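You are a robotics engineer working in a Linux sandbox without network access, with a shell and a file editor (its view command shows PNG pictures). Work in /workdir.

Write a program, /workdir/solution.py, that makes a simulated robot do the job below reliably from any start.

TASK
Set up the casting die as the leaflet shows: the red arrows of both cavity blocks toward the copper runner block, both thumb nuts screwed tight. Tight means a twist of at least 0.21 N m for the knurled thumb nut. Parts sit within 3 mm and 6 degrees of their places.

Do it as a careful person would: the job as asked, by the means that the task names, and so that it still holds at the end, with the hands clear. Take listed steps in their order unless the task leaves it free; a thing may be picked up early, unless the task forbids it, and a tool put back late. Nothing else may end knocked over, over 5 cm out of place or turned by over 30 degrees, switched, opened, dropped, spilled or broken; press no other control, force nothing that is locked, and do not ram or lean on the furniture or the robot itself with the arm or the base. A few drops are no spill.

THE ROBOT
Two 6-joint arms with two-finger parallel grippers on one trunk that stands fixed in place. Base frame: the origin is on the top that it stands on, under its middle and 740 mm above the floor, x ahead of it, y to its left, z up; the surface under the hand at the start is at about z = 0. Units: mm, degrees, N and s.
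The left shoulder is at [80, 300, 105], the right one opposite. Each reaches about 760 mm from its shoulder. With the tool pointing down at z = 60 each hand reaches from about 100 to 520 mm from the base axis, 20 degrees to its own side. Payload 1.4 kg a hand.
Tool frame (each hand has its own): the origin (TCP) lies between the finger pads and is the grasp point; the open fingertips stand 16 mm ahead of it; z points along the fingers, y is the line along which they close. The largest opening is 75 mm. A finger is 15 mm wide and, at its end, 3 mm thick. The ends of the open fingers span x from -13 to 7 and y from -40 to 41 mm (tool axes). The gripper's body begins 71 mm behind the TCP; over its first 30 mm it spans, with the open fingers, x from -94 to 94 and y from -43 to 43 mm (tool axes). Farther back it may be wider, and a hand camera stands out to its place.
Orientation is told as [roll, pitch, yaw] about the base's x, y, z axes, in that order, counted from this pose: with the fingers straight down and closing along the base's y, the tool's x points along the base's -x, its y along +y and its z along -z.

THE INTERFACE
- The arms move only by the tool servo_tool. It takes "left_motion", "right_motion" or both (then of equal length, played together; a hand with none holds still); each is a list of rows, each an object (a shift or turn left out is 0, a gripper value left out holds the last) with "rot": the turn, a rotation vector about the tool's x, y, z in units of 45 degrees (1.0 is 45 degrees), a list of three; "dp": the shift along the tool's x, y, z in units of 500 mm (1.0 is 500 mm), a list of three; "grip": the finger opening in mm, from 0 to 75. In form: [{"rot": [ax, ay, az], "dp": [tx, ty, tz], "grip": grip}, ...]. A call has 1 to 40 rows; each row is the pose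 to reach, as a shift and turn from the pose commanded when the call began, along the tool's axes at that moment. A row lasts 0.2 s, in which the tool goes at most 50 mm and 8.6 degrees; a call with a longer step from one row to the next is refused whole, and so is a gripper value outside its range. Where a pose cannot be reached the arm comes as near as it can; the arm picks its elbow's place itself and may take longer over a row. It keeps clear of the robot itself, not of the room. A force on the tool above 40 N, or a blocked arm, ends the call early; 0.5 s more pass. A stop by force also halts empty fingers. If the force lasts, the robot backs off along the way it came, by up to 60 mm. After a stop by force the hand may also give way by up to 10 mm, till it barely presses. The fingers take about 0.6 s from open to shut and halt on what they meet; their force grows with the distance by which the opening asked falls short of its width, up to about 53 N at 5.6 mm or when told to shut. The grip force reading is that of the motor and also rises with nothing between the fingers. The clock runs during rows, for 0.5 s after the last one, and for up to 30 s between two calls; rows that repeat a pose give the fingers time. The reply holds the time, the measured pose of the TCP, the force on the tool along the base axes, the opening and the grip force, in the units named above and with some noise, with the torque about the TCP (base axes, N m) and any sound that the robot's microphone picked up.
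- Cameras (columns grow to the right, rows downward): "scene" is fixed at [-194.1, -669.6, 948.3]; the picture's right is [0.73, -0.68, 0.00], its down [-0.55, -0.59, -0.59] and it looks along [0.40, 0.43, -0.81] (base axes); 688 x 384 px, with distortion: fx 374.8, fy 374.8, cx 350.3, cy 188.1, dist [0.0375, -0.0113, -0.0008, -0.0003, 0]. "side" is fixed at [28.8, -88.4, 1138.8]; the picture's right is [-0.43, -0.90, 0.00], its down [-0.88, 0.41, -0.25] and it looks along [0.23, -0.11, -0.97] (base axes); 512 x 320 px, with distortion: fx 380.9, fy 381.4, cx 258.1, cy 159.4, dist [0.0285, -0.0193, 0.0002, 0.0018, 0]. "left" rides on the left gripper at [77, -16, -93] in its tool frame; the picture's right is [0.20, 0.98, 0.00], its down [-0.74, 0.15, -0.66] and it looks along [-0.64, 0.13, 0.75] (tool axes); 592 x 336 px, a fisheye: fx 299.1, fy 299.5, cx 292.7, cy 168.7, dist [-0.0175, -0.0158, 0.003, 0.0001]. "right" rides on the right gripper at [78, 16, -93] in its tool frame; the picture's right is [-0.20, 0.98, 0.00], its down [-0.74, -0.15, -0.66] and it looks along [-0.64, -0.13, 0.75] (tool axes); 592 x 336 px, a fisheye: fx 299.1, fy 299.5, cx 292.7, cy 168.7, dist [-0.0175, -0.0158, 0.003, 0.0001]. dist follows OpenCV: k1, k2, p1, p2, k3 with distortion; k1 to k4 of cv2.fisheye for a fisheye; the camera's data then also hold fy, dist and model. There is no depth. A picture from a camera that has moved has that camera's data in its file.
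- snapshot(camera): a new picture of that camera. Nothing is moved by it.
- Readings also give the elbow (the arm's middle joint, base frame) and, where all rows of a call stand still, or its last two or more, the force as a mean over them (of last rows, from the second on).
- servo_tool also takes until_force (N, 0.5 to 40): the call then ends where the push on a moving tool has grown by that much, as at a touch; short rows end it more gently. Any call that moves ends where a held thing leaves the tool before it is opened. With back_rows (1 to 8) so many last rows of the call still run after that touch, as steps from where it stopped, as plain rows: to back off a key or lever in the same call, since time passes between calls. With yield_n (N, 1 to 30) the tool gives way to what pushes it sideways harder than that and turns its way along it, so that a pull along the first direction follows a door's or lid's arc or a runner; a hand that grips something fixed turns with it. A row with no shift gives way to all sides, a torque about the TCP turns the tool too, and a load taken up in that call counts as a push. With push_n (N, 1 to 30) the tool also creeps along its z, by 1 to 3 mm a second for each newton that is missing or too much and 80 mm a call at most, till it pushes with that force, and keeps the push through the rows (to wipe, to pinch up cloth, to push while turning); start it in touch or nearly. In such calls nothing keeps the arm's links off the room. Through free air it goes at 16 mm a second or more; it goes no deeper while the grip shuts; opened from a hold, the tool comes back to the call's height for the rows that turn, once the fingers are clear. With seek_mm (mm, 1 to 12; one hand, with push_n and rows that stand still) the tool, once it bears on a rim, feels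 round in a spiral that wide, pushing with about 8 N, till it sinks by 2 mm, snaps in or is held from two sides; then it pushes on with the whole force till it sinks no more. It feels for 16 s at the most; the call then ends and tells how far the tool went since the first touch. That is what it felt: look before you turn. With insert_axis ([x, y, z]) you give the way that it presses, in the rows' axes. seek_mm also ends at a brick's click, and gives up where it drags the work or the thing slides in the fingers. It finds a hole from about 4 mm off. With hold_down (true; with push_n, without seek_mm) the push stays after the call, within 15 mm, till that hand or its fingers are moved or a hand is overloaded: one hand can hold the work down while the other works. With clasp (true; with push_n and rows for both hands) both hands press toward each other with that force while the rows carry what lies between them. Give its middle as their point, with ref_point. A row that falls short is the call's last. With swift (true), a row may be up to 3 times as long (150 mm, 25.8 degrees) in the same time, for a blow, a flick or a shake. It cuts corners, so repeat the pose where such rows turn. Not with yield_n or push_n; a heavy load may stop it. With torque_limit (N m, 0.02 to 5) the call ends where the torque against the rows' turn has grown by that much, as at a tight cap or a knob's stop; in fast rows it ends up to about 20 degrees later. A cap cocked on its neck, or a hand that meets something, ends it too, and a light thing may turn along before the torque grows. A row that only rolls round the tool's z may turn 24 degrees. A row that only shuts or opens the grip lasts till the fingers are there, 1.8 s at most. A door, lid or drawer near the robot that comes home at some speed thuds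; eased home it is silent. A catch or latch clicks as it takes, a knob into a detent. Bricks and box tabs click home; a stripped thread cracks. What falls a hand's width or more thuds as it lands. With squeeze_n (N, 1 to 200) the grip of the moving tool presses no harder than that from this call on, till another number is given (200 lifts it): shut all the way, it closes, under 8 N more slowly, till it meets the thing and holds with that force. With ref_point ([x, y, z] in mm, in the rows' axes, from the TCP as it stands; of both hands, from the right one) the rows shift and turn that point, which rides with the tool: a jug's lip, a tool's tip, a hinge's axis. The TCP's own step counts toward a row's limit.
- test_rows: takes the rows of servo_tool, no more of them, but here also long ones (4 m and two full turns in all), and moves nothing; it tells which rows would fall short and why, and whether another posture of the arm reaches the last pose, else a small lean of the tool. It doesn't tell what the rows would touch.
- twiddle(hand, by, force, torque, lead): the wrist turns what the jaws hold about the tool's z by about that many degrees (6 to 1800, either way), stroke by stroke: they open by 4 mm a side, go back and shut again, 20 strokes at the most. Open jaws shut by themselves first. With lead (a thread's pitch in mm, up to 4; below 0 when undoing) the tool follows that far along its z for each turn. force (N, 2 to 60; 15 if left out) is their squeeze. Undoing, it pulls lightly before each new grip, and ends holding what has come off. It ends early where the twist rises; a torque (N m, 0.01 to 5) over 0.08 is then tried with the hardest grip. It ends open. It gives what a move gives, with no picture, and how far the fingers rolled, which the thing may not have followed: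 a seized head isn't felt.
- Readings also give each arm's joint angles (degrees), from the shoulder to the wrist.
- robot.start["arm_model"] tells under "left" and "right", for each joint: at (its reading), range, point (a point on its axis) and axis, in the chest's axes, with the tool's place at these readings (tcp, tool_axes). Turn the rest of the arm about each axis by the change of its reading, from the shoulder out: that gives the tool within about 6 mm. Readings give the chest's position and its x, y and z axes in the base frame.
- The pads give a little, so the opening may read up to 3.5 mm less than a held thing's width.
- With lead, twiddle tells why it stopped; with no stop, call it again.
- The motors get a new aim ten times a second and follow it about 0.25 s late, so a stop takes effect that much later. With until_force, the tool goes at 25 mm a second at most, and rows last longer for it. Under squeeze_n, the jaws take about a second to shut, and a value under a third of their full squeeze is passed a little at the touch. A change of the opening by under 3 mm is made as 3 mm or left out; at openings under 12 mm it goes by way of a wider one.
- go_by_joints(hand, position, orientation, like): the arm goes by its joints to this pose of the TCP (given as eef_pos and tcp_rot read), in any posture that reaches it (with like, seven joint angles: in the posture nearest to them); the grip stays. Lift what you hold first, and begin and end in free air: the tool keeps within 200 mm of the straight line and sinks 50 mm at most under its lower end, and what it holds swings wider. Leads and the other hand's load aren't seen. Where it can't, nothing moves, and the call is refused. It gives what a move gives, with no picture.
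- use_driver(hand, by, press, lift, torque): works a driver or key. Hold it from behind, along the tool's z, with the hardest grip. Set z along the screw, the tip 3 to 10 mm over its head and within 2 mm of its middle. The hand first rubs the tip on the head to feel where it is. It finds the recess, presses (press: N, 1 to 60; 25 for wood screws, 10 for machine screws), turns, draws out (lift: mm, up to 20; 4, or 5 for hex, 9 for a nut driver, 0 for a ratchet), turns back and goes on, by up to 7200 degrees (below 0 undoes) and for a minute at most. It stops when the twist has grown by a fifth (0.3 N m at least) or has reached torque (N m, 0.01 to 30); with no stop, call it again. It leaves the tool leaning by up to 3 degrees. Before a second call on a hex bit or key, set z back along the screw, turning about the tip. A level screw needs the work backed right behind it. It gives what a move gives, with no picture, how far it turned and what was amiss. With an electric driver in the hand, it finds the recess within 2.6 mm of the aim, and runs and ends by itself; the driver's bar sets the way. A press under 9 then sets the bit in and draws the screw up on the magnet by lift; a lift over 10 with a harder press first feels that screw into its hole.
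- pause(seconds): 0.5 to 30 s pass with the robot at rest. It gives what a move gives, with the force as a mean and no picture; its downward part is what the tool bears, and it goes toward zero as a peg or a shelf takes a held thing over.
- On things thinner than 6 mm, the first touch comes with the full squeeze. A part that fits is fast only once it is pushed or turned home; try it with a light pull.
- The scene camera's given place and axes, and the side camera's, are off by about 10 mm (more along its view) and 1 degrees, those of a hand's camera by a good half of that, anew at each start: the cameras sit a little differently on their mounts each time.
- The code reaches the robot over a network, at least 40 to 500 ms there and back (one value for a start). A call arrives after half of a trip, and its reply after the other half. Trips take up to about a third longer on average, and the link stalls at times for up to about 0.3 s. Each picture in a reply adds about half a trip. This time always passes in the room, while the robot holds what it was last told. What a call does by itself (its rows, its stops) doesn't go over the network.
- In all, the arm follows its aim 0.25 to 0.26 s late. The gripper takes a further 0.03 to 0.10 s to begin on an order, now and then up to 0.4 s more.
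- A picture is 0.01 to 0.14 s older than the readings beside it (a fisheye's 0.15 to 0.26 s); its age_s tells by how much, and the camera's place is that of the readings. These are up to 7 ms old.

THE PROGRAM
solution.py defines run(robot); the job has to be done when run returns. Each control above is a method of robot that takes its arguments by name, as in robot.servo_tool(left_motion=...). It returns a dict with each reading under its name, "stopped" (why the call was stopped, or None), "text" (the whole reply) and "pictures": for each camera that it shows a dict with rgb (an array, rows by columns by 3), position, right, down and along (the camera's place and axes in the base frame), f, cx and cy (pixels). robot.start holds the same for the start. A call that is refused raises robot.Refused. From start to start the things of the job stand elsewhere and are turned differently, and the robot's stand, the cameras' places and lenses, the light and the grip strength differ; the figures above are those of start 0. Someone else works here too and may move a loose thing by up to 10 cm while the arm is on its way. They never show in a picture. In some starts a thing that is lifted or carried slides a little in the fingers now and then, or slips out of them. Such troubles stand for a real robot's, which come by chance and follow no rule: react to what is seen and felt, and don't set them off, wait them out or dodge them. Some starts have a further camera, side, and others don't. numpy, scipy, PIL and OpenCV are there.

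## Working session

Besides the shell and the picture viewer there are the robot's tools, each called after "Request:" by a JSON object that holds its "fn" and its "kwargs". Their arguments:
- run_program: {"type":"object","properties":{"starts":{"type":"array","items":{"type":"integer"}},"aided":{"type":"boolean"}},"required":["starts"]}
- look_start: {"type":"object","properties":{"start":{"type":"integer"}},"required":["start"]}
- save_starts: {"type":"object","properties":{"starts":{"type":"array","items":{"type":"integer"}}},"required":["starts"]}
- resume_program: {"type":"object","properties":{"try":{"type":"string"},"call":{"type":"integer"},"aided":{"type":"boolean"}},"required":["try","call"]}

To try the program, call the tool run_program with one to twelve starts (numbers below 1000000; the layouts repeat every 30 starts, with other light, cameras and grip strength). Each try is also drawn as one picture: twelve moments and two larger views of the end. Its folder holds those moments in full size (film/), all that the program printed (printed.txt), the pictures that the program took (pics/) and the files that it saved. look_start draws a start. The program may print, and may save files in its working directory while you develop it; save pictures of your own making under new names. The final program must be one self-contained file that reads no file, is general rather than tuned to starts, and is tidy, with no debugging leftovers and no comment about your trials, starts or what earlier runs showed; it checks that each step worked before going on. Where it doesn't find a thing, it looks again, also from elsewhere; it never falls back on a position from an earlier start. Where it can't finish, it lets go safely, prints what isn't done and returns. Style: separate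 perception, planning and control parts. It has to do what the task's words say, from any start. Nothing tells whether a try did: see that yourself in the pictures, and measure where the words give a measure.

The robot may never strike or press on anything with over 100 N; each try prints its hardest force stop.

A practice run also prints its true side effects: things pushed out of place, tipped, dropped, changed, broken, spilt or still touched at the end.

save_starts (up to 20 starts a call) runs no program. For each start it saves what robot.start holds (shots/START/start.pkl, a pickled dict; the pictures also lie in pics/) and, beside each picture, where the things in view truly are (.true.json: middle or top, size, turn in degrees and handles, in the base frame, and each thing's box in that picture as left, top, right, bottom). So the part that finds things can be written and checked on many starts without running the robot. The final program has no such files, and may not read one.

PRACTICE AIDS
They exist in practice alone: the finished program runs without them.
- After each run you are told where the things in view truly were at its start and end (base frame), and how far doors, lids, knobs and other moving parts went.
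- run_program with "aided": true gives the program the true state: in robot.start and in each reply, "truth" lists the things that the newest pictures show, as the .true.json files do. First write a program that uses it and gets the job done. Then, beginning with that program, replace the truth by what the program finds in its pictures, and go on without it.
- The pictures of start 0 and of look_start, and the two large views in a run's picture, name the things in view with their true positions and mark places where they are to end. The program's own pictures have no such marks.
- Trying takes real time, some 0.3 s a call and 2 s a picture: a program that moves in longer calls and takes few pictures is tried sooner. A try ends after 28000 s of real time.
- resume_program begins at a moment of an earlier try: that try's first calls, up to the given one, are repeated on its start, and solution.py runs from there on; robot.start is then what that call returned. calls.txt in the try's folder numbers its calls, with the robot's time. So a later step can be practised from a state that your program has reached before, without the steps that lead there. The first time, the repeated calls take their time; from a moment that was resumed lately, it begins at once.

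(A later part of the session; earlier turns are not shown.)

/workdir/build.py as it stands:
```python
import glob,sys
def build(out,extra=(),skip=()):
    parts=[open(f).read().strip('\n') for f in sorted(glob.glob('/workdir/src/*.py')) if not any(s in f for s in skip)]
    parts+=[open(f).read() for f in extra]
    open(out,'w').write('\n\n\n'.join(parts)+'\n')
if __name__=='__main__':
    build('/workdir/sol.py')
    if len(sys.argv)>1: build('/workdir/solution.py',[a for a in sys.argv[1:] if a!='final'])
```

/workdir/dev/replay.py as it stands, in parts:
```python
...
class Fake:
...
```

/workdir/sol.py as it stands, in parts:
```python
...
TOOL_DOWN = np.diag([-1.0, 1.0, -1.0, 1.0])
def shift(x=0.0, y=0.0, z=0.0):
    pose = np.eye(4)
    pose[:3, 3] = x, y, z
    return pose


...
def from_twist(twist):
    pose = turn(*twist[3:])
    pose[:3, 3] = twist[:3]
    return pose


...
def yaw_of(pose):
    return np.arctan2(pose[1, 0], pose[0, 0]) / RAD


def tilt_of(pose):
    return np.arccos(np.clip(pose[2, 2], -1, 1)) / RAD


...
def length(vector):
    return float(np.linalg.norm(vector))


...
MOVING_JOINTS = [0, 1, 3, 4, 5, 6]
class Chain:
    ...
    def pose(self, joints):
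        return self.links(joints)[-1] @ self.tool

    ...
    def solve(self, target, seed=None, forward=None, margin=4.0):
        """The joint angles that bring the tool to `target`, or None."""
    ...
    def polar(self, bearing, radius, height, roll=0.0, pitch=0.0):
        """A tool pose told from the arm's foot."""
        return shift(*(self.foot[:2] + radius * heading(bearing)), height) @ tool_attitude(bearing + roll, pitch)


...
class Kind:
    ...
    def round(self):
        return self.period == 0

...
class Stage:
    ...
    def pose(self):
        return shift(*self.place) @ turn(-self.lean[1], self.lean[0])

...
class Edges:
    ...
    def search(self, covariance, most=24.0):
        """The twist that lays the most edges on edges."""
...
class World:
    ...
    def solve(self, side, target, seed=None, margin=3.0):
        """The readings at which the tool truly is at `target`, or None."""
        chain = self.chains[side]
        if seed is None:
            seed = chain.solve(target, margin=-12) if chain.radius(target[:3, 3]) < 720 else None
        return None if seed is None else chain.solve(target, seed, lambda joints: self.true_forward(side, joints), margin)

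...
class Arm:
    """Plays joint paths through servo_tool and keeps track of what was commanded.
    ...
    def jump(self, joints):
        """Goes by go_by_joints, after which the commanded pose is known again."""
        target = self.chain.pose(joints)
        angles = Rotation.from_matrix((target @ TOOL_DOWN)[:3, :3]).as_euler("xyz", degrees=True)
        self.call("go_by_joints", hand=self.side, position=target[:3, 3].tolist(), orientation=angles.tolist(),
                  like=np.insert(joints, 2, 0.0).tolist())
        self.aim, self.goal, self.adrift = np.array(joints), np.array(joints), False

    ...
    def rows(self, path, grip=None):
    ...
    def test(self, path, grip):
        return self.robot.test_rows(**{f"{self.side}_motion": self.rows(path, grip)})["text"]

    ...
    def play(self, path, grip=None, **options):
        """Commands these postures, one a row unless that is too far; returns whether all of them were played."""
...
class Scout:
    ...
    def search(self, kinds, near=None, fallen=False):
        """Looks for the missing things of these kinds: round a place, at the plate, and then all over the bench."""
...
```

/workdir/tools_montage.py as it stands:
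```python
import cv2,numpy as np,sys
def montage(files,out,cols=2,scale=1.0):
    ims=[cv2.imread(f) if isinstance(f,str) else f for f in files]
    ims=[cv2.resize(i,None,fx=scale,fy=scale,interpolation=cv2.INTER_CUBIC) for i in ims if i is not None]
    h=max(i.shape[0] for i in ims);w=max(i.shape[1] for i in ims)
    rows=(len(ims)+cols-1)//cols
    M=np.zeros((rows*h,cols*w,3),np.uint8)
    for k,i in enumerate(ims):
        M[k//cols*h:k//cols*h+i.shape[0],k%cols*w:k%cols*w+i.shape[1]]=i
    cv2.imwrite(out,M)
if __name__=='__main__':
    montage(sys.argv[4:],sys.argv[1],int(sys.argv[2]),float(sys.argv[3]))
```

```bash
cd /workdir && cp -r src src_043 && for s in 70 94; do echo "=== $s"; tail -n 32 runs/043_start$s/trace.txt | cut -c1-210; done
```

```text
=== 70
  289 look 4 / 4 0.58/0.56 0.75/0.76  [-3.8 -4.2 21.1 -8.2 8.1 -0.1] gap 27.8 w 5.2
  291 look 4 / 4 0.69/0.55 0.78/0.77  [-2.9 -1.2 18.7 -2.4 7.4 -0.5] gap 27.8 w 4.8
    292 stage [-3.9 -1.3 13.6 -4.4 8.6 -0.1] [0.8 1.1 -5.0]
    293 stage [1.7 5.9 6.2 -3.8 7.4 -0.5] [0.7 -1.1 -3.2]
    294 stage [-0.2 -1.2 6.4 -2.1 8.2 0.1] [-1.8 -0.4 -4.1]
    295 stage [6.5 -0.3 5.3 -1.8 6.6 0.0] [-0.4 -2.3 -1.5]
    296 stage [8.3 2.7 3.2 0.0 -1.3 -0.2] [-0.8 5.1 -3.8]
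    297 stage [7.5 3.6 2.9 0.1 -1.4 -0.2] [-0.9 -0.1 0.4]
  298 look 4 / 4 0.60/0.50 0.78/0.82  [8.0 3.7 3.4 0.1 -1.6 -0.3] gap 27.8 w 4.8
  attempt False [8.0 5.0]
  301 look 4 / 4 0.66/0.55 0.78/0.81  [-3.0 2.8 18.7 4.7 7.7 -0.1] gap 27.8 w 4.7
  303 look 4 / 4 0.67/0.55 0.76/0.81  [-2.2 2.3 19.8 4.7 7.8 0.0] gap 27.8 w 4.7
    304 stage [-2.8 2.3 13.0 5.0 8.2 -0.0] [0.3 0.1 -5.4]
    305 stage [4.5 -6.1 9.1 4.5 7.2 0.8] [-0.4 -0.1 -3.5]
    306 stage [-3.1 1.3 12.6 1.6 9.0 0.2] [0.3 -0.3 -2.8]
    307 stage [10.0 -0.6 7.2 1.2 6.4 0.6] [-0.2 0.6 -2.1]
    308 stage [10.2 -0.4 5.6 0.7 -1.0 0.7] [0.2 3.1 -3.1]
  attempt False [8.0 -5.0]
  310 SHORT row 9: the arm would meet the other arm; short by 6.0 mm and 2.0 degrees
310 TROUBLE the left arm fell short of a pose
  311 SHORT row 1: the arm would meet the other arm; short by 6.0 mm and 2.0 degrees
311 TROUBLE the left arm fell short of a pose
  312 SHORT row 1: the arm would meet the other arm; short by 6.0 mm and 2.0 degrees
312 TROUBLE the left arm fell short of a pose
  313 SHORT row 1: the arm would meet the other arm; short by 6.0 mm and 2.0 degrees
313 TROUBLE the left arm fell short of a pose
  314 SHORT row 1: the arm would meet the other arm; short by 5.0 mm and 2.0 degrees
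314 TROUBLE the left arm fell short of a pose
  315 SHORT row 1: the arm would meet the other arm; short by 6.0 mm and 2.0 degrees
315 TROUBLE the left arm fell short of a pose
  316 SHORT row 1: the arm would meet the other arm; short by 6.0 mm and 2.0 degrees
  317 SHORT row 1: the arm would meet the other arm; short by 6.0 mm and 2.0 degrees
=== 94
  1459 look 7 / 7 0.79/0.67 0.59/0.30  [-0.3 0.9 43.6 2.0 0.6 -0.2] gap 26.7 w 0.5
  1463 look 8 / 8 0.78/0.67 0.61/0.31  [-1.5 -0.0 20.3 -5.3 5.7 0.3] gap 26.7 w 0.5
    1464 stage [-0.3 0.3 9.0 -5.6 5.4 0.1] [0.8 -0.4 -0.4]
    1465 stage [0.8 1.2 6.5 -5.3 5.4 0.3] [0.4 -1.3 -0.7]
    1466 stage [-0.3 1.0 1.0 0.0 0.1 -0.0] [-2.3 -1.2 -1.8]
    1467 stage [0.1 0.6 0.3 0.0 0.1 0.1] [-0.7 0.2 3.7]
    1468 stage [-0.2 0.6 0.7 -0.0 -0.0 0.1] [0.0 0.6 1.6]
  1469 look 8 / 8 0.70/0.62 0.62/0.32  [0.1 1.2 0.8 0.1 -0.0 0.4] gap 26.7 w 0.5
  attempt True [5.7 5.7]
  1473 look 8 / 8 0.60/0.80  [0.2 0.4 -0.1 0.0 0.0 -30.0] gap 36.7 w 0.0
1490 TAKE pouring cone right pitch 60 tilt 61  cost 14.4 5.4 relay [49.2 211.0 7.8]
  1493 look 0 / 1 0.35/1.00 MISS  gap 61.7 w 0.0
1493 TROUBLE the pouring cone isn't where it was
  1520 READ 3 False [('pouring cone', '[65.0 209.8 17.3]', 62)]
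1539 TAKE pouring cone right pitch 60 tilt 62  cost 14.2 5.4 relay [49.0 209.6 8.9]
  1541 look 0 / 1 0.23/1.00 MISS  gap 61.7 w 0.0
1541 TROUBLE the pouring cone isn't where it was
  1558 READ 3 True [('pouring cone', '[63.7 208.0 19.8]', 62)]
1562 TAKE pouring cone right pitch 60 tilt 62  cost 14.1 5.4 relay [47.7 207.8 11.4]
  1564 look 0 / 1 0.23/1.00 MISS  gap 61.7 w 0.0
1564 TROUBLE the pouring cone isn't where it was
  1580 READ 3 True [('pouring cone', '[64.8 210.8 16.6]', 62)]
1584 TAKE pouring cone right pitch 60 tilt 62  cost 14.3 5.4 relay [49.0 210.7 8.0]
  1586 look 1 / 1 0.35/1.00   gap 61.7 w 0.0
  1587 SHORT row 1: the arm would meet the robot's body; short by 14.0 mm and 3.0 degrees
1587 TROUBLE the right arm fell short of a pose
  1588 SHORT row 1: the arm would meet the robot's body; short by 9.0 mm and 2.0 degrees
1588 TROUBLE the right arm fell short of a pose
  1589 SHORT row 1: the arm would meet the robot's body; short by 9.0 mm and 2.0 degrees
1589 TROUBLE the right arm fell short of a pose
  1590 SHORT row 1: the arm would meet the robot's body; short by 10.0 mm and 2.0 degrees
  1591 SHORT row 1: the arm would meet the robot's body; short by 9.0 mm and 2.0 degrees
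```

```bash
cd /workdir && for s in 83 62; do echo "=== $s"; grep -E "TAKE|TROUBLE|READ|PUT|SHORT|STOPPED" runs/043_start$s/trace.txt | tail -n 28 | cut -c1-190; done; cat t58.py; cat dev/replay.py
```

```text
=== 83
318 TAKE cavity block left pitch 0 tilt 0  cost 9.2 5.1 seat [198.4 205.7 -0.1]
388 TAKE cavity block right pitch 10 tilt 0  cost 9.6 6.1 seat [114.8 -61.3 -0.0]
  407 STOPPED stopped in row 5 (right hand): the held thing left the tool; the commanded pose is now the measured one
407 TROUBLE the cavity block slipped out of the hand
  429 READ 3 True [('cavity block', '[115.8 -44.1 10.0]', 0)]
490 TAKE cavity block left pitch 0 tilt 0  cost 8.1 5.7 seat [115.8 -44.1 -0.0]
  517 STOPPED stopped in row 4 (left hand): the held thing left the tool; the commanded pose is now the measured one
517 TROUBLE the cavity block slipped out of the hand
  538 READ 3 True [('cavity block', '[114.5 -44.0 9.9]', 0)]
540 TAKE cavity block left pitch 0 tilt 0  cost 8.1 5.7 seat [114.5 -44.0 -0.1]
723 TAKE slot core right pitch 0 tilt 0  cost 10.0 7.8 seat [363.1 -236.5 0.1]
1151 TAKE slot core left pitch 30 tilt 0  cost 19.0 3.7 relay [-27.6 89.8 0.1]
  1186 PUT True [270.0 190.0 0.0] 0
1198 TAKE slot core left pitch 0 tilt 0  cost 9.5 7.7 seat [268.2 192.3 0.0]
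1326 TAKE cover block left pitch 0 tilt 0  cost 6.9 4.1 seat [327.4 275.7 0.1]
1386 TAKE cover block right pitch 10 tilt 0  cost 10.1 4.5 seat [-36.7 -365.0 -0.0]
1400 TROUBLE the right arm would meet the robot itself
1402 TAKE cover block right pitch 0 tilt 0  cost 13.8 4.1 seat [-36.5 -364.9 -0.0]
1433 TROUBLE there is no free way for the right arm
1436 TAKE cover block right pitch 10 tilt 0  cost 14.1 6.5 seat [-36.5 -364.9 -0.0]
1448 TROUBLE the right arm would meet the robot itself
1450 TAKE cover block right pitch 0 tilt 0  cost 18.0 6.1 seat [-36.6 -364.2 -0.0]
1481 TROUBLE there is no free way for the right arm
1666 TAKE cover block right pitch 20 tilt 0  cost 17.1 3.0 relay [-36.6 -364.2 -0.0]
1679 TROUBLE the right arm would meet the robot itself
1681 TAKE cover block right pitch 30 tilt 0  cost 18.3 4.4 relay [-36.4 -364.4 0.0]
1694 TROUBLE the right arm would meet the robot itself
1696 TAKE cover block right pitch 20 tilt 0  cost 19.6 3.4 relay [-36.5 -364.8 0.0]
=== 62
505 TAKE copper runner block left pitch 10 tilt 0  cost 10.8 2.7 relay [499.5 246.8 -0.0]
507 TROUBLE the copper runner block isn't where it was
  513 READ 3 False [('copper runner block', '[445.2 292.1 19.0]', 0)]
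1099 TAKE copper runner block left pitch 0 tilt 0  cost 9.3 2.2 relay [445.2 292.1 -0.0]
  1122 PUT True [180.0 30.0 0.0] 0
1129 TAKE copper runner block right pitch 0 tilt 0  cost 4.6 2.4 seat [180.0 29.1 -0.0]
1372 TAKE cavity block right pitch 0 tilt 0  cost 7.3 5.0 seat [334.5 -381.0 -0.1]
1932 TAKE cavity block left pitch 0 tilt 0  cost 11.9 2.3 relay [276.9 317.1 -0.0]
  1958 PUT True [180.0 40.0 0.0] 0
1968 TAKE cavity block right pitch 0 tilt 0  cost 7.7 5.2 seat [180.3 38.9 -0.0]
2142 TAKE slot core right pitch 0 tilt 0  cost 10.6 7.6 seat [484.6 -332.3 0.1]
2198 TAKE slot core right pitch 0 tilt 0  cost 10.6 7.8 seat [274.0 49.0 0.3]
2378 TAKE cover block right pitch 0 tilt 0  cost 8.6 4.0 seat [100.5 -142.1 0.0]
2392 TROUBLE the right arm would meet the robot itself
2415 TAKE cover block right pitch 0 tilt 0  cost 9.2 4.1 seat [449.6 -461.5 0.0]
2442 TAKE cover block right pitch 10 tilt 0  cost 9.9 4.4 seat [100.6 -141.9 0.1]
2457 TROUBLE the right arm would meet the robot itself
2473 TAKE cover block right pitch 10 tilt 0  cost 10.1 4.4 seat [101.0 -141.4 0.1]
2486 TROUBLE the right arm would meet the robot itself
2502 TAKE cover block right pitch 0 tilt 0  cost 10.8 4.2 seat [101.2 -141.7 0.1]
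2516 TROUBLE the right arm would meet the robot itself
2523 TAKE cover block right pitch 20 tilt 0  cost 11.0 4.9 seat [101.0 -141.2 0.1]
  2526 SHORT row 39: the arm would meet the robot's body; short by 3.0 mm and 2.0 degrees
2526 TROUBLE the right arm fell short of a pose
2532 TAKE cover block right pitch 20 tilt 0  cost 11.0 4.8 seat [101.0 -141.2 0.1]
2545 TROUBLE the right arm would meet the robot itself
2560 TAKE cover block right pitch 30 tilt 0  cost 12.1 5.4 seat [100.1 -142.1 0.1]
from dev.replay import *
np.set_printoptions(precision=1,suppress=True,linewidth=220)
for run,a,b,side in [a.split(':') for a in sys.argv[1:]]:
    r=Fake(run)
    for i in range(int(a)-1,int(b)):
        name,kw,o=r.log[i]
        if isinstance(o,str) or name in ('test_rows','snapshot'): print(i+1,name,str(o)[:30]);continue
        rows=kw.get('left_motion') or kw.get('right_motion') or []
        print(i+1,name,len(rows),o[side+'_eef_pos'],o[side+'_tcp_rot'],np.array(o[side+'_joint angles'])[MOVING_JOINTS],o[side+'_contact_force'],o[side+'_ft_torque'],o[side+'_finger_gap'])
import sys,os,glob,pickle,cv2,numpy as np
sys.path.insert(0,'/workdir')
from tools_montage import montage
G={'__name__':'solx'}
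import types;M=types.ModuleType('solx');sys.modules['solx']=M;G=M.__dict__
exec(compile(open('/workdir/sol.py').read()+'\n'+open('/workdir/dev/rec.py').read(),'sol','exec'),G)
from solx import *
Body.trust=1.0
class End(BaseException): pass
class Fake:
    class Refused(Exception): pass
    def __init__(s,run):
        s.dir=glob.glob(f'/workdir/runs/{run}*')[0];s.start,s.log=pickle.load(open(s.dir+'/log.pkl','rb'));s.i=0;s.stop=10**9
        s.first=int(open(s.dir+'/printed.txt').read().split('calls ')[-1].split()[0])-len(s.log)
    def __getattr__(s,name):
        def g(**kw):
            if name=='test_rows' and (s.i>=len(s.log) or s.log[s.i][0]!=name): return {'text':'every row is in reach'}
            while name!='test_rows' and s.i<len(s.log) and s.log[s.i][0]=='test_rows': s.i+=1
            if s.i>=min(s.stop-s.first,len(s.log)): raise End()
            n,k,o=s.log[s.i];s.i+=1;assert n==name,(s.i,n,name)
            o=dict(o);o['pictures']={k:{**p,'rgb':cv2.imdecode(p['rgb'],1)} for k,p in o['pictures'].items()};return o
        return g
def at(run,ck):
    r=Fake(run);G['_R'][0]=r;job=G['restore'](f'{r.dir}/ck_{ck}.pkl');r.i=r.base-r.first;return r,job
def shots(run):
    """(world state before the look, picture, bodies) saved by dbg"""
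    d=glob.glob(f'/workdir/runs/{run}*')[0];return sorted(glob.glob(d+'/ck_look*.pkl'),key=lambda f:int(f.split('look')[-1][:-4]))
def shot(run,n):
    r=Fake(run);G['_R'][0]=r;W,side,posture,gap,bodies=G['restore'](f'{r.dir}/ck_look{n}.pkl')
    p=r.log[n-1-r.first][2]['pictures'][side];p=Picture({**p,'rgb':cv2.imdecode(p['rgb'],1)},side,posture,gap);E=Eyes(W);E.enter(p)
    return W,E,p,bodies
def show(p,items,scale=4,crop=True,pad=25):
    im=cv2.resize(p.rgb[...,::-1].astype(np.uint8),None,fx=scale,fy=scale,interpolation=cv2.INTER_CUBIC);U=[]
    for shape,view,col,*bl in items:
        px=Edges(p,shape,view,bl[0] if bl else ()).pixels;U.append(px)
        for u in px: cv2.circle(im,tuple(np.round(((u+.5)*scale-.5)*16).astype(int).tolist()),16,col,-1,cv2.LINE_AA,4)
    if crop and len(U[0]):
        lo=((U[0].min(0)-pad).clip(0)*scale).astype(int);hi=((U[0].max(0)+pad)*scale).astype(int);im=im[lo[1]:hi[1],lo[0]:hi[0]]
    return im
def rectify(p,view,z,xr,yr,s=10):
    g=np.stack(np.meshgrid(np.arange(-xr,xr,1/s)+.5/s,np.arange(yr,-yr,-1/s)-.5/s,[z]),-1)[:,:,0]
    im=p.sample(p.rgb,p.project(apply(view,g)),cv2.INTER_CUBIC).clip(0,255).astype(np.uint8)[...,::-1].copy()
    for x in range(-xr//5*5,xr,5):
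        for y in range(-yr//5*5,yr,5): cv2.circle(im,(int((x+xr)*s),int((yr-y)*s)),1+(x%10==0 and y%10==0)+(x==0 or y==0),(0,255,0),-1)
    return im
```

```bash
cd /workdir && cat > t65.py <<'EOF'
from dev.replay import *
np.set_printoptions(precision=1,suppress=True,linewidth=220)
for run,a,b,side in [a.split(':') for a in sys.argv[1:]]:
    r=Fake(run);print('==',run)
    for i in range(int(a)-1,int(b)):
        name,kw,o=r.log[i-r.first];rows=kw.get('left_motion') or kw.get('right_motion') or []
        if isinstance(o,str): print(i+1,name,o[:200])
        elif name=='test_rows': print(i+1,'test',len(rows),rows[0].get('grip'),o['text'][:330].replace('\n',' | '))
        elif name=='snapshot': print(i+1,'snap')
        else: print(i+1,name,len(rows),o[side+'_eef_pos'],np.array(o[side+'_joint angles'])[MOVING_JOINTS],o[side+'_finger_gap'])
EOF
python3 t65.py 043_start62:2376:2393:right 043_start83:1384:1401:right 043_start83:1412:1420:right
```

```text
== 043_start62
2376 test 1 69.8 every row is in reach
2377 test 1 69.8 every row is in reach
2378 test 1 69.8 every row is in reach
2379 test 40 69.8 every row is in reach
2380 test 40 69.8 every row is in reach
2381 test 40 69.8 every row is in reach
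2382 servo_tool 40 [110.2, -104.6, 110.5] [ 86.4 -15.9 121.2  69.7  90.  -59.1] 69.7
2383 servo_tool 7 [110.0, -157.8, 54.2] [ 85.8 -18.3 136.6  65.1  90.4 -60.1] 69.7
2384 snap
2385 test 23 None right hand would fall short: row 4, 6 (row 4: the arm would meet the robot's body; short by 4.0 mm and 2.0 degrees; another posture of the arm reaches the last pose)
2386 test 23 None every row is in reach
2387 servo_tool 23 [109.9, -155.8, 41.2] [ 85.8 -16.7 138.5  61.6  90.4 -59.8] 69.7
2388 snap
2389 test 25 None right hand would fall short: row 2, 4, 6, 8, 10, 12, 14, 16, 18, 20, 22, 24, 25 (row 2: the arm would meet the robot's body; short by 7.0 mm and 3.0 degrees; no clear posture reaches the last pose from here; it does with the tool turned by [-15.0, -3.0, 0.0] degrees about the base axes)
2390 test 25 None right hand would fall short: row 2, 4, 6, 7, 8, 9, 10, 11, 12, 13, 14, 15, 16, 17, 18, 19, 20, 21, 22, 23, 24, 25 (row 2: the arm would meet the robot's body; short by 6.0 mm and 2.0 degrees; no clear posture reaches the last pose from here; it does with the tool turned by [-15.0, -3.0, 0.0] degrees about the base axes)
2391 test 25 None right hand would fall short: row 2, 4, 5, 6, 7, 8, 9, 10, 11, 12, 13, 14, 15, 16, 17, 18, 19, 20, 21, 22, 23, 24, 25 (row 2: the arm would meet the robot's body; short by 4.0 mm and 1.0 degrees; no clear posture reaches the last pose from here; it does with the tool turned by [-15.0, -3.0, 0.0] degrees about the base axes)
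2392 test 25 None right hand would fall short: row 3, 4, 5, 6, 7, 8, 9, 10, 11, 12, 13, 14, 15, 16, 17, 18, 19, 20, 21, 22, 23, 24, 25 (row 3: the arm would meet the robot's body; short by 5.0 mm and 0.0 degrees; no clear posture reaches the last pose from here; it does with the tool turned by [-15.0, -3.0, 0.0] degrees about the base axes)
2393 test 9 None every row is in reach
== 043_start83
1384 test 1 69.8 every row is in reach
1385 test 1 69.8 every row is in reach
1386 test 1 69.8 right hand would fall short: row 1 (row 1: the arm would meet the robot's body; short by 172.0 mm and 68.0 degrees; another posture of the arm reaches the last pose)
1387 test 14 69.8 every row is in reach
1388 test 17 69.8 every row is in reach
1389 test 18 69.8 every row is in reach
1390 test 18 69.8 every row is in reach
1391 servo_tool 18 [-32.0, -373.8, 55.3] [-120.7  -20.6  139.3   67.4   95.4  -36.2] 70.0
1392 snap
1393 test 23 None right hand would fall short: row 4, 6 (row 4: the arm would meet the robot's body; short by 4.0 mm and 1.0 degrees; another posture of the arm reaches the last pose)
1394 test 23 None every row is in reach
1395 servo_tool 23 [-32.6, -374.5, 42.5] [-120.3  -19.4  141.6   63.9   95.5  -36.6] 70.0
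1396 snap
1397 test 25 None right hand would fall short: row 2, 4, 6, 8, 10, 12, 14, 16, 18, 20, 22, 24, 25 (row 2: the arm would meet the robot's body; short by 7.0 mm and 2.0 degrees; no clear posture reaches the last pose from here; it does with the tool turned by [12.0, -9.0, -2.0] degrees about the base axes)
1398 test 25 None right hand would fall short: row 2, 4, 6, 8, 10, 12, 14, 16, 18, 20, 22, 24, 25 (row 2: the arm would meet the robot's body; short by 4.0 mm and 1.0 degrees; no clear posture reaches the last pose from here; it does with the tool turned by [12.0, -9.0, -2.0] degrees about the base axes)
1399 test 25 None right hand would fall short: row 4, 5, 6, 7, 8, 9, 10, 11, 12, 13, 14, 15, 16, 17, 18, 19, 20, 21, 22, 23, 24, 25 (row 4: the arm would meet the robot's body; short by 6.0 mm and 2.0 degrees; no clear posture reaches the last pose from here; it does with the tool turned by [12.0, -9.0, -2.0] degrees about the base axes)
1400 test 25 None right hand would fall short: row 4, 5, 6, 7, 8, 9, 10, 11, 12, 13, 14, 15, 16, 17, 18, 19, 20, 21, 22, 23, 24, 25 (row 4: the arm would meet the robot's body; short by 5.0 mm and 0.0 degrees; no clear posture reaches the last pose from here; it does with the tool turned by [12.0, -9.0, -2.0] degrees about the base axes)
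1401 test 30 None every row is in reach
== 043_start83
1412 test 22 60.8 right hand would fall short: row 18, 19, 20, 21, 22 (row 18: the arm would meet the robot's body; short by 8.0 mm and 1.0 degrees; no clear posture reaches the last pose from here; it does with the tool turned by [15.0, 2.0, 0.0] degrees about the base axes)
1413 test 22 60.8 right hand would fall short: row 18, 19, 20, 21, 22 (row 18: the arm would meet the robot's body; short by 9.0 mm and 1.0 degrees; no clear posture reaches the last pose from here; it does with the tool turned by [15.0, 2.0, 0.0] degrees about the base axes)
1414 test 17 60.8 right hand would fall short: row 13, 14, 15, 16, 17 (row 13: the arm would meet the robot's body; short by 9.0 mm and 1.0 degrees; no clear posture reaches the last pose from here; it does with the tool turned by [15.0, 2.0, 0.0] degrees about the base axes)
1415 test 23 60.8 right hand would fall short: row 19, 20, 21, 22, 23 (row 19: the arm would meet the robot's body; short by 9.0 mm and 1.0 degrees; no clear posture reaches the last pose from here; it does with the tool turned by [15.0, 2.0, 0.0] degrees about the base axes)
1416 test 22 60.8 right hand would fall short: row 18, 19, 20, 21, 22 (row 18: the arm would meet the robot's body; short by 9.0 mm and 1.0 degrees; no clear posture reaches the last pose from here; it does with the tool turned by [15.0, 2.0, 0.0] degrees about the base axes)
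1417 test 23 60.8 right hand would fall short: row 19, 20, 21, 22, 23 (row 19: the arm would meet the robot's body; short by 9.0 mm and 1.0 degrees; no clear posture reaches the last pose from here; it does with the tool turned by [15.0, 2.0, 0.0] degrees about the base axes)
1418 test 22 60.8 right hand would fall short: row 18, 19, 20, 21, 22 (row 18: the arm would meet the robot's body; short by 8.0 mm and 1.0 degrees; no clear posture reaches the last pose from here; it does with the tool turned by [15.0, 2.0, 0.0] degrees about the base axes)
1419 test 24 60.8 right hand would fall short: row 20, 21, 22, 23, 24 (row 20: the arm would meet the robot's body; short by 9.0 mm and 1.0 degrees; no clear posture reaches the last pose from here; it does with the tool turned by [15.0, 2.0, 0.0] degrees about the base axes)
1420 test 22 60.8 right hand would fall short: row 18, 19, 20, 21, 22 (row 18: the arm would meet the robot's body; short by 9.0 mm and 1.0 degrees; no clear posture reaches the last pose from here; it does with the tool turned by [15.0, 2.0, 0.0] degrees about the base axes)
```

```bash
cd /workdir && cat > t66.py <<'EOF'
from dev.replay import *
np.set_printoptions(precision=1,suppress=True,linewidth=220)
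run,ck,a,b=sys.argv[1:5]
r,job=at(run,ck)
if isinstance(job,tuple): job=job[0]
side=sys.argv[5];arm=job.hands[side].arm
print('droop',arm.droop)
near=np.array(list(map(float,sys.argv[6:12])))
for j,g,c in arm.tested:
    if np.abs(j-near).max()<9: print(j,round(g),c,arm.chain.pose(j)[:3,3])
base=None
for i in range(int(a)-1,int(b)):
    name,kw,o=r.log[i]
    if name=='test_rows' and side+'_motion' in kw and len(kw[side+'_motion'])==1:
        k=i
        while r.log[k][0]=='test_rows': k-=1
        o0=r.log[k][2];P=shift(*o0[side+'_eef_pos']);P[:3,:3]=Rotation.from_euler('xyz',o0[side+'_tcp_rot'],degrees=True).as_matrix();P=P@TOOL_DOWN
        row=kw[side+'_motion'][0];T=P@from_twist(np.concatenate([np.array(row['dp'])*500,np.array(row['rot'])*45]))
        if length(T[:3,3]-arm.chain.pose(near)[:3,3])<40: print(i+1,T[:3,3],round(180-tilt_of(T)),round(yaw_of(T)),o['text'].replace('right hand would fall short: row 1 (row 1:','')[:200])
EOF
python3 t66.py 043_start62 t2392 1 2378 right 85.8 -15 141 58 90.4 -59.8 | tail -40; ls runs/043_start62/ck_[0-9t]* | tr '\n' ' ' | sed 's#runs/043_start62/##g'
```

```text
droop [-0.   0.4 -0.1  0.2  0.1 -0. ]
[ 86.5 -15.3 142.1  56.7  90.4 -59.4] 70 0.0 [ 107.8 -157.4   22.5]
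[ 86.4 -18.1 136.4  65.3  90.4 -59.5] 70 0.0 [ 108.1 -157.9   54.6]
[ 94.2  -8.2 139.2  58.5  98.5 -51.2] 70 0.0 [ 107.9 -155.1   25. ]
ck_1122.pkl ck_1167.pkl ck_1416.pkl ck_1958.pkl ck_2006.pkl ck_2191.pkl ck_2233.pkl ck_2394.pkl ck_2438.pkl ck_2459.pkl ck_2488.pkl ck_2518.pkl ck_2526.pkl ck_2547.pkl ck_513.pkl ck_72.pkl ck_t2392.pkl ck_t2457.pkl ck_t2486.pkl ck_t2516.pkl ck_t2526.pkl ck_t2545.pkl ck_t507.pkl Traceback (most recent call last):
  File "/workdir/t66.py", line 17, in <module>
    o0=r.log[k][2];P=shift(*o0[side+'_eef_pos']);P[:3,:3]=Rotation.from_euler('xyz',o0[side+'_tcp_rot'],degrees=True).as_matrix();P=P@TOOL_DOWN
                            ~~^^^^^^^^^^^^^^^^^
KeyError: 'right_eef_pos'
```

```bash
cd /workdir && sed -i "s/while r.log\[k\]\[0\]=='test_rows': k-=1/while r.log[k][0] in ('test_rows','snapshot'): k-=1/" t66.py && python3 t66.py 043_start62 t2392 2230 2378 right 85.8 -15 141 58 90.4 -59.8 | tail -22; python3 t66.py 043_start83 t1400 1250 1386 right -120.3 -18 144 60 95.5 -36.6 | tail -22
```

```text
2317 [ 102.8 -150.1   23.3] 32 146 every row is in reach
2318 [ 106.4 -150.1   54.3] 32 143 every row is in reach
2319 [ 110.2 -150.    53.7] 32 141 every row is in reach
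2320 [ 102.7 -150.2   54.5] 32 146 every row is in reach
2327 [ 106.3 -157.9   19. ] 38 -38 every row is in reach
2328 [ 109.  -159.8   20.4] 36 -40 every row is in reach
2329 [ 103.8 -155.6   17.7] 39 -35 every row is in reach
2330 [ 106.4 -158.    51.2] 38 -38 every row is in reach
2331 [ 109.1 -159.9   53.2] 36 -40 every row is in reach
2332 [ 103.9 -155.8   49.2] 39 -35 every row is in reach
2333 [ 108.1 -149.5   22.9] 39 143 every row is in reach
2334 [ 111.4 -149.6   20.4] 39 140 every row is in reach
2335 [ 104.8 -149.3   25. ] 39 145 every row is in reach
2336 [ 108.1 -149.5   55.2] 39 143 every row is in reach
2337 [ 111.7 -149.5   53.9] 39 140 every row is in reach
2338 [ 104.6 -149.5   56.1] 39 145 every row is in reach
2339 [ 106.3 -157.1   19.5] 43 -38 every row is in reach
2340 [ 108.8 -159.5   20.3] 42 -41 every row is in reach
2341 [ 104.2 -154.6   18.8] 44 -35 every row is in reach
2342 [ 106.4 -157.3   51.7] 43 -38 every row is in reach
2343 [ 108.9 -159.5   53.2] 42 -41 every row is in reach
2344 [ 104.2 -154.8   50.2] 44 -35 every row is in reach
1287 [ -27.2 -371.2   15.1] 16 97  the arm would meet the robot's body; short by 150.0 mm and 25.0 degrees; another posture of the arm reaches the last pose)
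1288 [ -31.  -374.2   53.2] 19 97  the arm would meet the robot's body; short by 102.0 mm and 18.0 degrees; another posture of the arm reaches the last pose)
1289 [ -35.7 -378.8   59.8] 22 96 every row is in reach
1290 [ -26.2 -370.3   46.4] 16 97  the arm would meet the robot's body; short by 121.0 mm and 22.0 degrees; another posture of the arm reaches the last pose)
1291 [ -31.5 -376.5   21.1] 29 96  the arm would meet the robot's body; short by 123.0 mm and 23.0 degrees; another posture of the arm reaches the last pose)
1292 [ -36.3 -382.6   25.6] 32 96  the arm would meet the robot's body; short by 105.0 mm and 21.0 degrees; another posture of the arm reaches the last pose)
1293 [ -26.6 -371.    16.1] 26 97  the arm would meet the robot's body; short by 138.0 mm and 25.0 degrees; another posture of the arm reaches the last pose)
1294 [ -30.6 -375.7   53.2] 29 96  the arm would meet the robot's body; short by 57.0 mm and 12.0 degrees; another posture of the arm reaches the last pose)
1295 [ -35.5 -382.1   58.8] 32 96 every row is in reach
1296 [ -25.6 -370.    47.3] 26 97  the arm would meet the robot's body; short by 104.0 mm and 21.0 degrees; another posture of the arm reaches the last pose)
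1297 [ -31.3 -377.5   20.8] 36 96  the arm would meet the robot's body; short by 110.0 mm and 23.0 degrees; another posture of the arm reaches the last pose)
1298 [ -36.  -384.5   24.4] 39 95  the arm would meet the robot's body; short by 106.0 mm and 23.0 degrees; another posture of the arm reaches the last pose)
1299 [ -26.3 -371.1   16.8] 33 97  the arm would meet the robot's body; short by 126.0 mm and 26.0 degrees; another posture of the arm reaches the last pose)
1300 [ -30.4 -376.7   53. ] 36 96  the arm would meet the robot's body; short by 58.0 mm and 13.0 degrees; another posture of the arm reaches the last pose)
1301 [ -35.3 -384.2   57.7] 39 95  the arm would meet the robot's body; short by 50.0 mm and 12.0 degrees; another posture of the arm reaches the last pose)
1302 [ -25.2 -369.9   47.9] 33 97  the arm would meet the robot's body; short by 90.0 mm and 19.0 degrees; another posture of the arm reaches the last pose)
1303 [ -33.  -371.8   20.5] 2 97  the arm would meet the robot's body; short by 161.0 mm and 24.0 degrees; another posture of the arm reaches the last pose)
1304 [ -36.6 -372.    27.4] 2 96  the arm would meet the robot's body; short by 157.0 mm and 24.0 degrees; another posture of the arm reaches the last pose)
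1305 [ -29.7 -372.3   13.6] 5 98  the arm would meet the robot's body; short by 166.0 mm and 25.0 degrees; another posture of the arm reaches the last pose)
1306 [ -32.  -371.1   52.6] 2 97  the arm would meet the robot's body; short by 137.0 mm and 22.0 degrees; another posture of the arm reaches the last pose)
1307 [ -35.7 -371.3   59.9] 2 96  the arm would meet the robot's body; short by 125.0 mm and 21.0 degrees; another posture of the arm reaches the last pose)
1308 [ -28.7 -371.5   45.3] 5 98  the arm would meet the robot's body; short by 143.0 mm and 23.0 degrees; another posture of the arm reaches the last pose)
```

```bash
cd /workdir && python3 t66.py 043_start62 t2392 2230 2378 right 85.8 -15 141 58 90.4 -59.8 | head -24 | cut -c1-220; grep -l "no clear" -r runs/043_start62/calls.txt; python3 - <<'EOF'
import sys;sys.argv=['x']
from dev.replay import *
import collections,re
for run in ('043_start62','043_start83','043_start60','043_start72'):
    r=Fake(run);c=collections.Counter()
    for n,kw,o in r.log:
        if n=='test_rows':
            rows=kw.get('left_motion') or kw.get('right_motion')
            if len(rows)==1: c[re.sub(r'-?[\d.]+','#',o['text']).replace('left ','').replace('right ','')[:230]]+=1
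    print(run)
    for k,v in c.most_common(8): print('  ',v,k)
EOF
```

```text
droop [-0.   0.4 -0.1  0.2  0.1 -0. ]
[ 86.5 -15.3 142.1  56.7  90.4 -59.4] 70 0.0 [ 107.8 -157.4   22.5]
[ 86.4 -18.1 136.4  65.3  90.4 -59.5] 70 0.0 [ 108.1 -157.9   54.6]
[ 94.2  -8.2 139.2  58.5  98.5 -51.2] 70 0.0 [ 107.9 -155.1   25. ]
2273 [ 109.7 -157.    19.7] 4 -34 every row is in reach
2274 [ 112.  -153.5   24.5] 7 -34 every row is in reach
2275 [ 107.2 -159.9   14.8] 2 -33 every row is in reach
2276 [ 110.  -157.2   51.8] 4 -34 every row is in reach
2277 [ 112.3 -153.6   57.2] 7 -34 every row is in reach
2278 [ 107.5 -160.2   46.4] 2 -33 every row is in reach
2279 [ 108.9 -158.5   18.5] 9 -35 every row is in reach
2280 [ 111.8 -156.9   22.8] 7 -35 every row is in reach
2281 [ 106.  -159.6   14.3] 11 -34 every row is in reach
2282 [ 109.2 -158.7   50.6] 9 -35 every row is in reach
2283 [ 112.1 -157.    55.3] 7 -35 every row is in reach
2284 [ 106.2 -159.9   45.9] 11 -34 every row is in reach
2285 [ 109.8 -154.7   22.2] 13 -33 every row is in reach
2286 [ 111.1 -149.3   27.1] 16 -34 every row is in reach
2287 [ 108.1 -159.4   17.1] 10 -33 every row is in reach
2288 [ 110.2 -154.9   54.4] 13 -33 every row is in reach
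2289 [ 111.5 -149.4   59.9] 16 -34 every row is in reach
2290 [ 108.5 -159.8   48.6] 10 -33 every row is in reach
2291 [ 107.7 -159.1   18.2] 19 -36 every row is in reach
2292 [ 110.8 -159.1   21.6] 17 -37 every row is in reach
043_start62
   1727 every row is in reach
   185 hand would fall short: row # (row #: joint # at its end (# is at the shoulder); short by # mm and # degrees; another posture of the arm reaches the last pose)
   152 hand would fall short: row # (row #: the arm would meet the robot's body; short by # mm and # degrees; another posture of the arm reaches the last pose)
   12 hand would fall short: row # (row #: joint #, # at its end (# is at the shoulder); short by # mm and # degrees; another posture of the arm reaches the last pose)
   7 hand would fall short: row # (row #: the arm would meet the robot's body; short by # mm and # degrees; no clear posture reaches the last pose from here; it does with the tool turned by [#, #, #] degrees about the base axes)
   1 hand would fall short: row # (row #: joint # at its end (# is at the shoulder); short by # mm and # degrees; no clear posture reaches the last pose from here; it does with the tool turned by [#, #, #] degrees about the base axes)
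043_start83
   778 every row is in reach
   362 hand would fall short: row # (row #: the arm would meet the robot's body; short by # mm and # degrees; another posture of the arm reaches the last pose)
   20 hand would fall short: row # (row #: joint # at its end (# is at the shoulder); short by # mm and # degrees; another posture of the arm reaches the last pose)
   8 hand would fall short: row # (row #: the arm would meet the robot's body; short by # mm and # degrees; no clear posture reaches the last pose from here; it does with the tool turned by [#, #, #] degrees about the base axes)
043_start60
   1689 every row is in reach
   119 hand would fall short: row # (row #: the arm would meet the robot's body; short by # mm and # degrees; another posture of the arm reaches the last pose)
   93 hand would fall short: row # (row #: joint # at its end (# is at the shoulder); short by # mm and # degrees; another posture of the arm reaches the last pose)
   13 hand would fall short: row # (row #: joint #, # at its end (# is at the shoulder); short by # mm and # degrees; another posture of the arm reaches the last pose)
   3 hand would fall short: row # (row #: the arm would meet the robot's body; short by # mm and # degrees; no clear posture reaches the last pose from here; it does with the tool turned by [#, #, #] degrees about the base axes)
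043_start72
   1482 every row is in reach
   262 hand would fall short: row # (row #: the arm would meet the robot's body; short by # mm and # degrees; another posture of the arm reaches the last pose)
   191 hand would fall short: row # (row #: joint # at its end (# is at the shoulder); short by # mm and # degrees; another posture of the arm reaches the last pose)
   61 hand would fall short: row # (row #: the arm would meet the robot's body; short by # mm and # degrees; no clear posture reaches the last pose from here; it does with the tool turned by [#, #, #] degrees about the base axes)
   25 hand would fall short: row # (row #: joint #, # at its end (# is at the shoulder); short by # mm and # degrees; another posture of the arm reaches the last pose)
   2 hand would fall short: row # (row #: joint # at its end (# is at the shoulder); short by # mm and # degrees; no clear posture reaches the last pose from here; it does with the tool turned by [#, #, #] degrees about the base axes)
```

```bash
cd /workdir && cat > dev/x11.py <<'EOF'
import re
def run(robot):
    a=Arm(robot,'right');ch=a.chain
    def code(t):
        if 'every row' in t: return 'ok'
        m=re.search(r'short by ([\d.]+)',t)
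        return ('B' if 'body' in t else 'J')+m[1][:-2]+('n' if 'no clear' in t else 'a' if 'another' in t else '?')
    Q=np.array([86.5,-15.3,142.1,56.7,90.4,-59.4]);P=ch.pose(Q)
    def col(z): return ch.solve(shift(z=z-P[2,3])@P,Q,margin=0)
    Z=(55,45,35,25,15,5)
    def probe(name):
        for grip in (None,69.8,20):
            print(name,grip,[code(a.test([col(z)],grip)) for z in Z],'| via hover',[code(a.test([col(70),col(z)],grip)) for z in Z])
        print(name,'steps',a.test([col(z) for z in range(70,4,-5)],69.8)[:150])
    probe('start')
    a.jump(ch.solve(ch.polar(0,170,150)));probe('parked')
    a.jump(ch.solve(ch.polar(30,270,150)));probe('die')
    a.jump(col(100));probe('above')
    a.play([col(z) for z in range(95,59,-5)],69.8);probe('hover')
EOF
python3 build.py dev/x11.py dev/rec.py
```

```text
(no output)
```

Request:
{"fn": "run_program", "kwargs": {"starts": [62], "aided": true}}

```text
start 62: the program ran to its end; ended at 20 s after 152 calls; force stops 0; side effects: none; picture: runs/044_start62/film.png
truly, at the start (base frame, mm): copper runner block middle [504.0, 234.0, 19.0], turned 27.0 degrees; cavity block middle [284.0, 311.0, 10.0], turned -145.0 degrees; slot core middle [273.0, 43.0, 10.0], turned -86.0 degrees; cover block middle [94.0, -143.0, 6.0], turned -32.0 degrees; thick washer middle [227.0, 155.0, 6.0], turned 12.0 degrees; cavity block middle [322.0, -389.0, 10.0], turned -95.0 degrees; slot core middle [473.0, -343.0, 10.0], turned 92.0 degrees; cover block middle [435.0, -472.0, 6.0], turned -61.0 degrees; thick washer middle [370.0, -167.0, 6.0], turned -124.0 degrees; guide pillar middle [165.0, -594.0, 35.0], turned -64.0 degrees; guide pillar middle [210.0, -572.0, 35.0], turned -64.0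 degrees; clamp plate middle [460.0, -124.0, 6.0], turned -90.0 degrees; sprue bush middle [494.0, -445.0, 12.0], turned -123.0 degrees; pouring cone middle [163.0, -428.0, 18.0], turned 131.0 degrees; knurled thumb nut middle [377.0, 128.0, 7.0], turned -141.0 degrees; knurled thumb nut middle [207.0, -213.0, 7.0], turned 171.0 degrees
truly, at the end (base frame, mm): copper runner block middle [504.0, 234.0, 19.0], turned 27.0 degrees; cavity block middle [284.0, 311.0, 10.0], turned -145.0 degrees; slot core middle [273.0, 43.0, 10.0], turned -86.0 degrees; cover block middle [94.0, -143.0, 6.0], turned -32.0 degrees; thick washer middle [227.0, 155.0, 6.0], turned 12.0 degrees; cavity block middle [322.0, -389.0, 10.0], turned -95.0 degrees; slot core middle [473.0, -343.0, 10.0], turned 92.0 degrees; cover block middle [435.0, -472.0, 6.0], turned -61.0 degrees; thick washer middle [370.0, -167.0, 6.0], turned -124.0 degrees; guide pillar middle [165.0, -594.0, 35.0], turned -64.0 degrees; clamp plate middle [460.0, -124.0, 6.0], turned -90.0 degrees; sprue bush middle [494.0, -445.0, 12.0], turned -123.0 degrees; pouring cone middle [163.0, -428.0, 18.0], turned 131.0 degrees; knurled thumb nut middle [377.0, 128.0, 7.0], turned -141.0 degrees; knurled thumb nut middle [207.0, -213.0, 7.0], turned 171.0 degrees; die bolster middle [285.0, -160.0, 45.0], turned -90.0 degrees
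None ['B4n', 'B10n', 'B17n', 'B26n', 'B32n', 'B36n'] | via hover ['B4n', 'B14n', 'B25n', 'B35n', 'B44n', 'B56n']
start 69.8 ['B4n', 'B10n', 'B17n', 'B26n', 'B32n', 'B36n'] | via hover ['B4n', 'B14n', 'B25n', 'B35n', 'B44n', 'B56n']
start 20 ['B4n', 'B10n', 'B17n', 'B26n', 'B32n', 'B36n'] | via hover ['B4n', 'B14n', 'B25n', 'B35n', 'B44n', 'B56n']
start steps right hand would fall short: row 4, 5, 6, 7, 8, 9, 10, 11, 12, 13, 14 (row 4: the arm would meet the robot's body; short by 5.0 mm and 0.0 degrees; no
parked None ['B39n', 'B53n', 'B57n', 'B62n', 'B67n', 'B72n'] | via hover ['B7n', 'B18n', 'B29n', 'B38n', 'B48n', 'B58n']
parked 69.8 ['B39n', 'B53n', 'B57n', 'B62n', 'B67n', 'B72n'] | via hover ['B7n', 'B18n', 'B29n', 'B38n', 'B48n', 'B58n']
parked 20 ['B39n', 'B53n', 'B57n', 'B62n', 'B67n', 'B72n'] | via hover ['B7n', 'B18n', 'B29n', 'B38n', 'B48n', 'B58n']
parked steps right hand would fall short: row 4, 5, 6, 7, 8, 9, 10, 11, 12, 13, 14 (row 4: the arm would meet the robot's body; short by 6.0 mm and 0.0 degrees; no
die None ['ok', 'B5n', 'B9n', 'B14n', 'B19n', 'B25n'] | via hover ['B10n', 'B20n', 'B31n', 'B41n', 'B50n', 'B60n']
die 69.8 ['ok', 'B5n', 'B9n', 'B14n', 'B19n', 'B25n'] | via hover ['B10n', 'B20n', 'B31n', 'B41n', 'B50n', 'B60n']
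die 20 ['ok', 'B5n', 'B9n', 'B14n', 'B19n', 'B25n'] | via hover ['B10n', 'B20n', 'B31n', 'B41n', 'B50n', 'B60n']
die steps right hand would fall short: row 3, 4, 5, 6, 7, 8, 9, 10, 11, 12, 13, 14 (row 3: the arm would meet the robot's body; short by 4.0 mm and 0.0 degrees;
above None ['B8n', 'B19n', 'B28n', 'B39n', 'B48n', 'B58n'] | via hover ['B8n', 'B19n', 'B29n', 'B38n', 'B48n', 'B58n']
above 69.8 ['B8n', 'B19n', 'B28n', 'B39n', 'B48n', 'B58n'] | via hover ['B8n', 'B19n', 'B29n', 'B38n', 'B48n', 'B58n']
above 20 ['B8n', 'B19n', 'B28n', 'B39n', 'B48n', 'B58n'] | via hover ['B8n', 'B19n', 'B29n', 'B38n', 'B48n', 'B58n']
above steps right hand would fall short: row 3, 4, 5, 6, 7, 8, 9, 10, 11, 12, 13, 14 (row 3: the arm would meet the robot's body; short by 3.0 mm and 0.0 degrees;
Traceback (most recent call last):
  File "solution.py", line 2965, in run
    try: _run(r)
         ~~~~^^^
  File "solution.py", line 2920, in run
    a.play([col(z) for z in range(95,59,-5)],69.8);probe('hover')
    ~~~~~~^^^^^^^^^^^^^^^^^^^^^^^^^^^^^^^^^^^^^^^^
  File "solution.py", line 2136, in play
    raise Trouble(f"the {self.side} arm fell short of a pose")
<run_path>.Trouble: the right arm fell short of a pose
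cpu 0 calls 152
```

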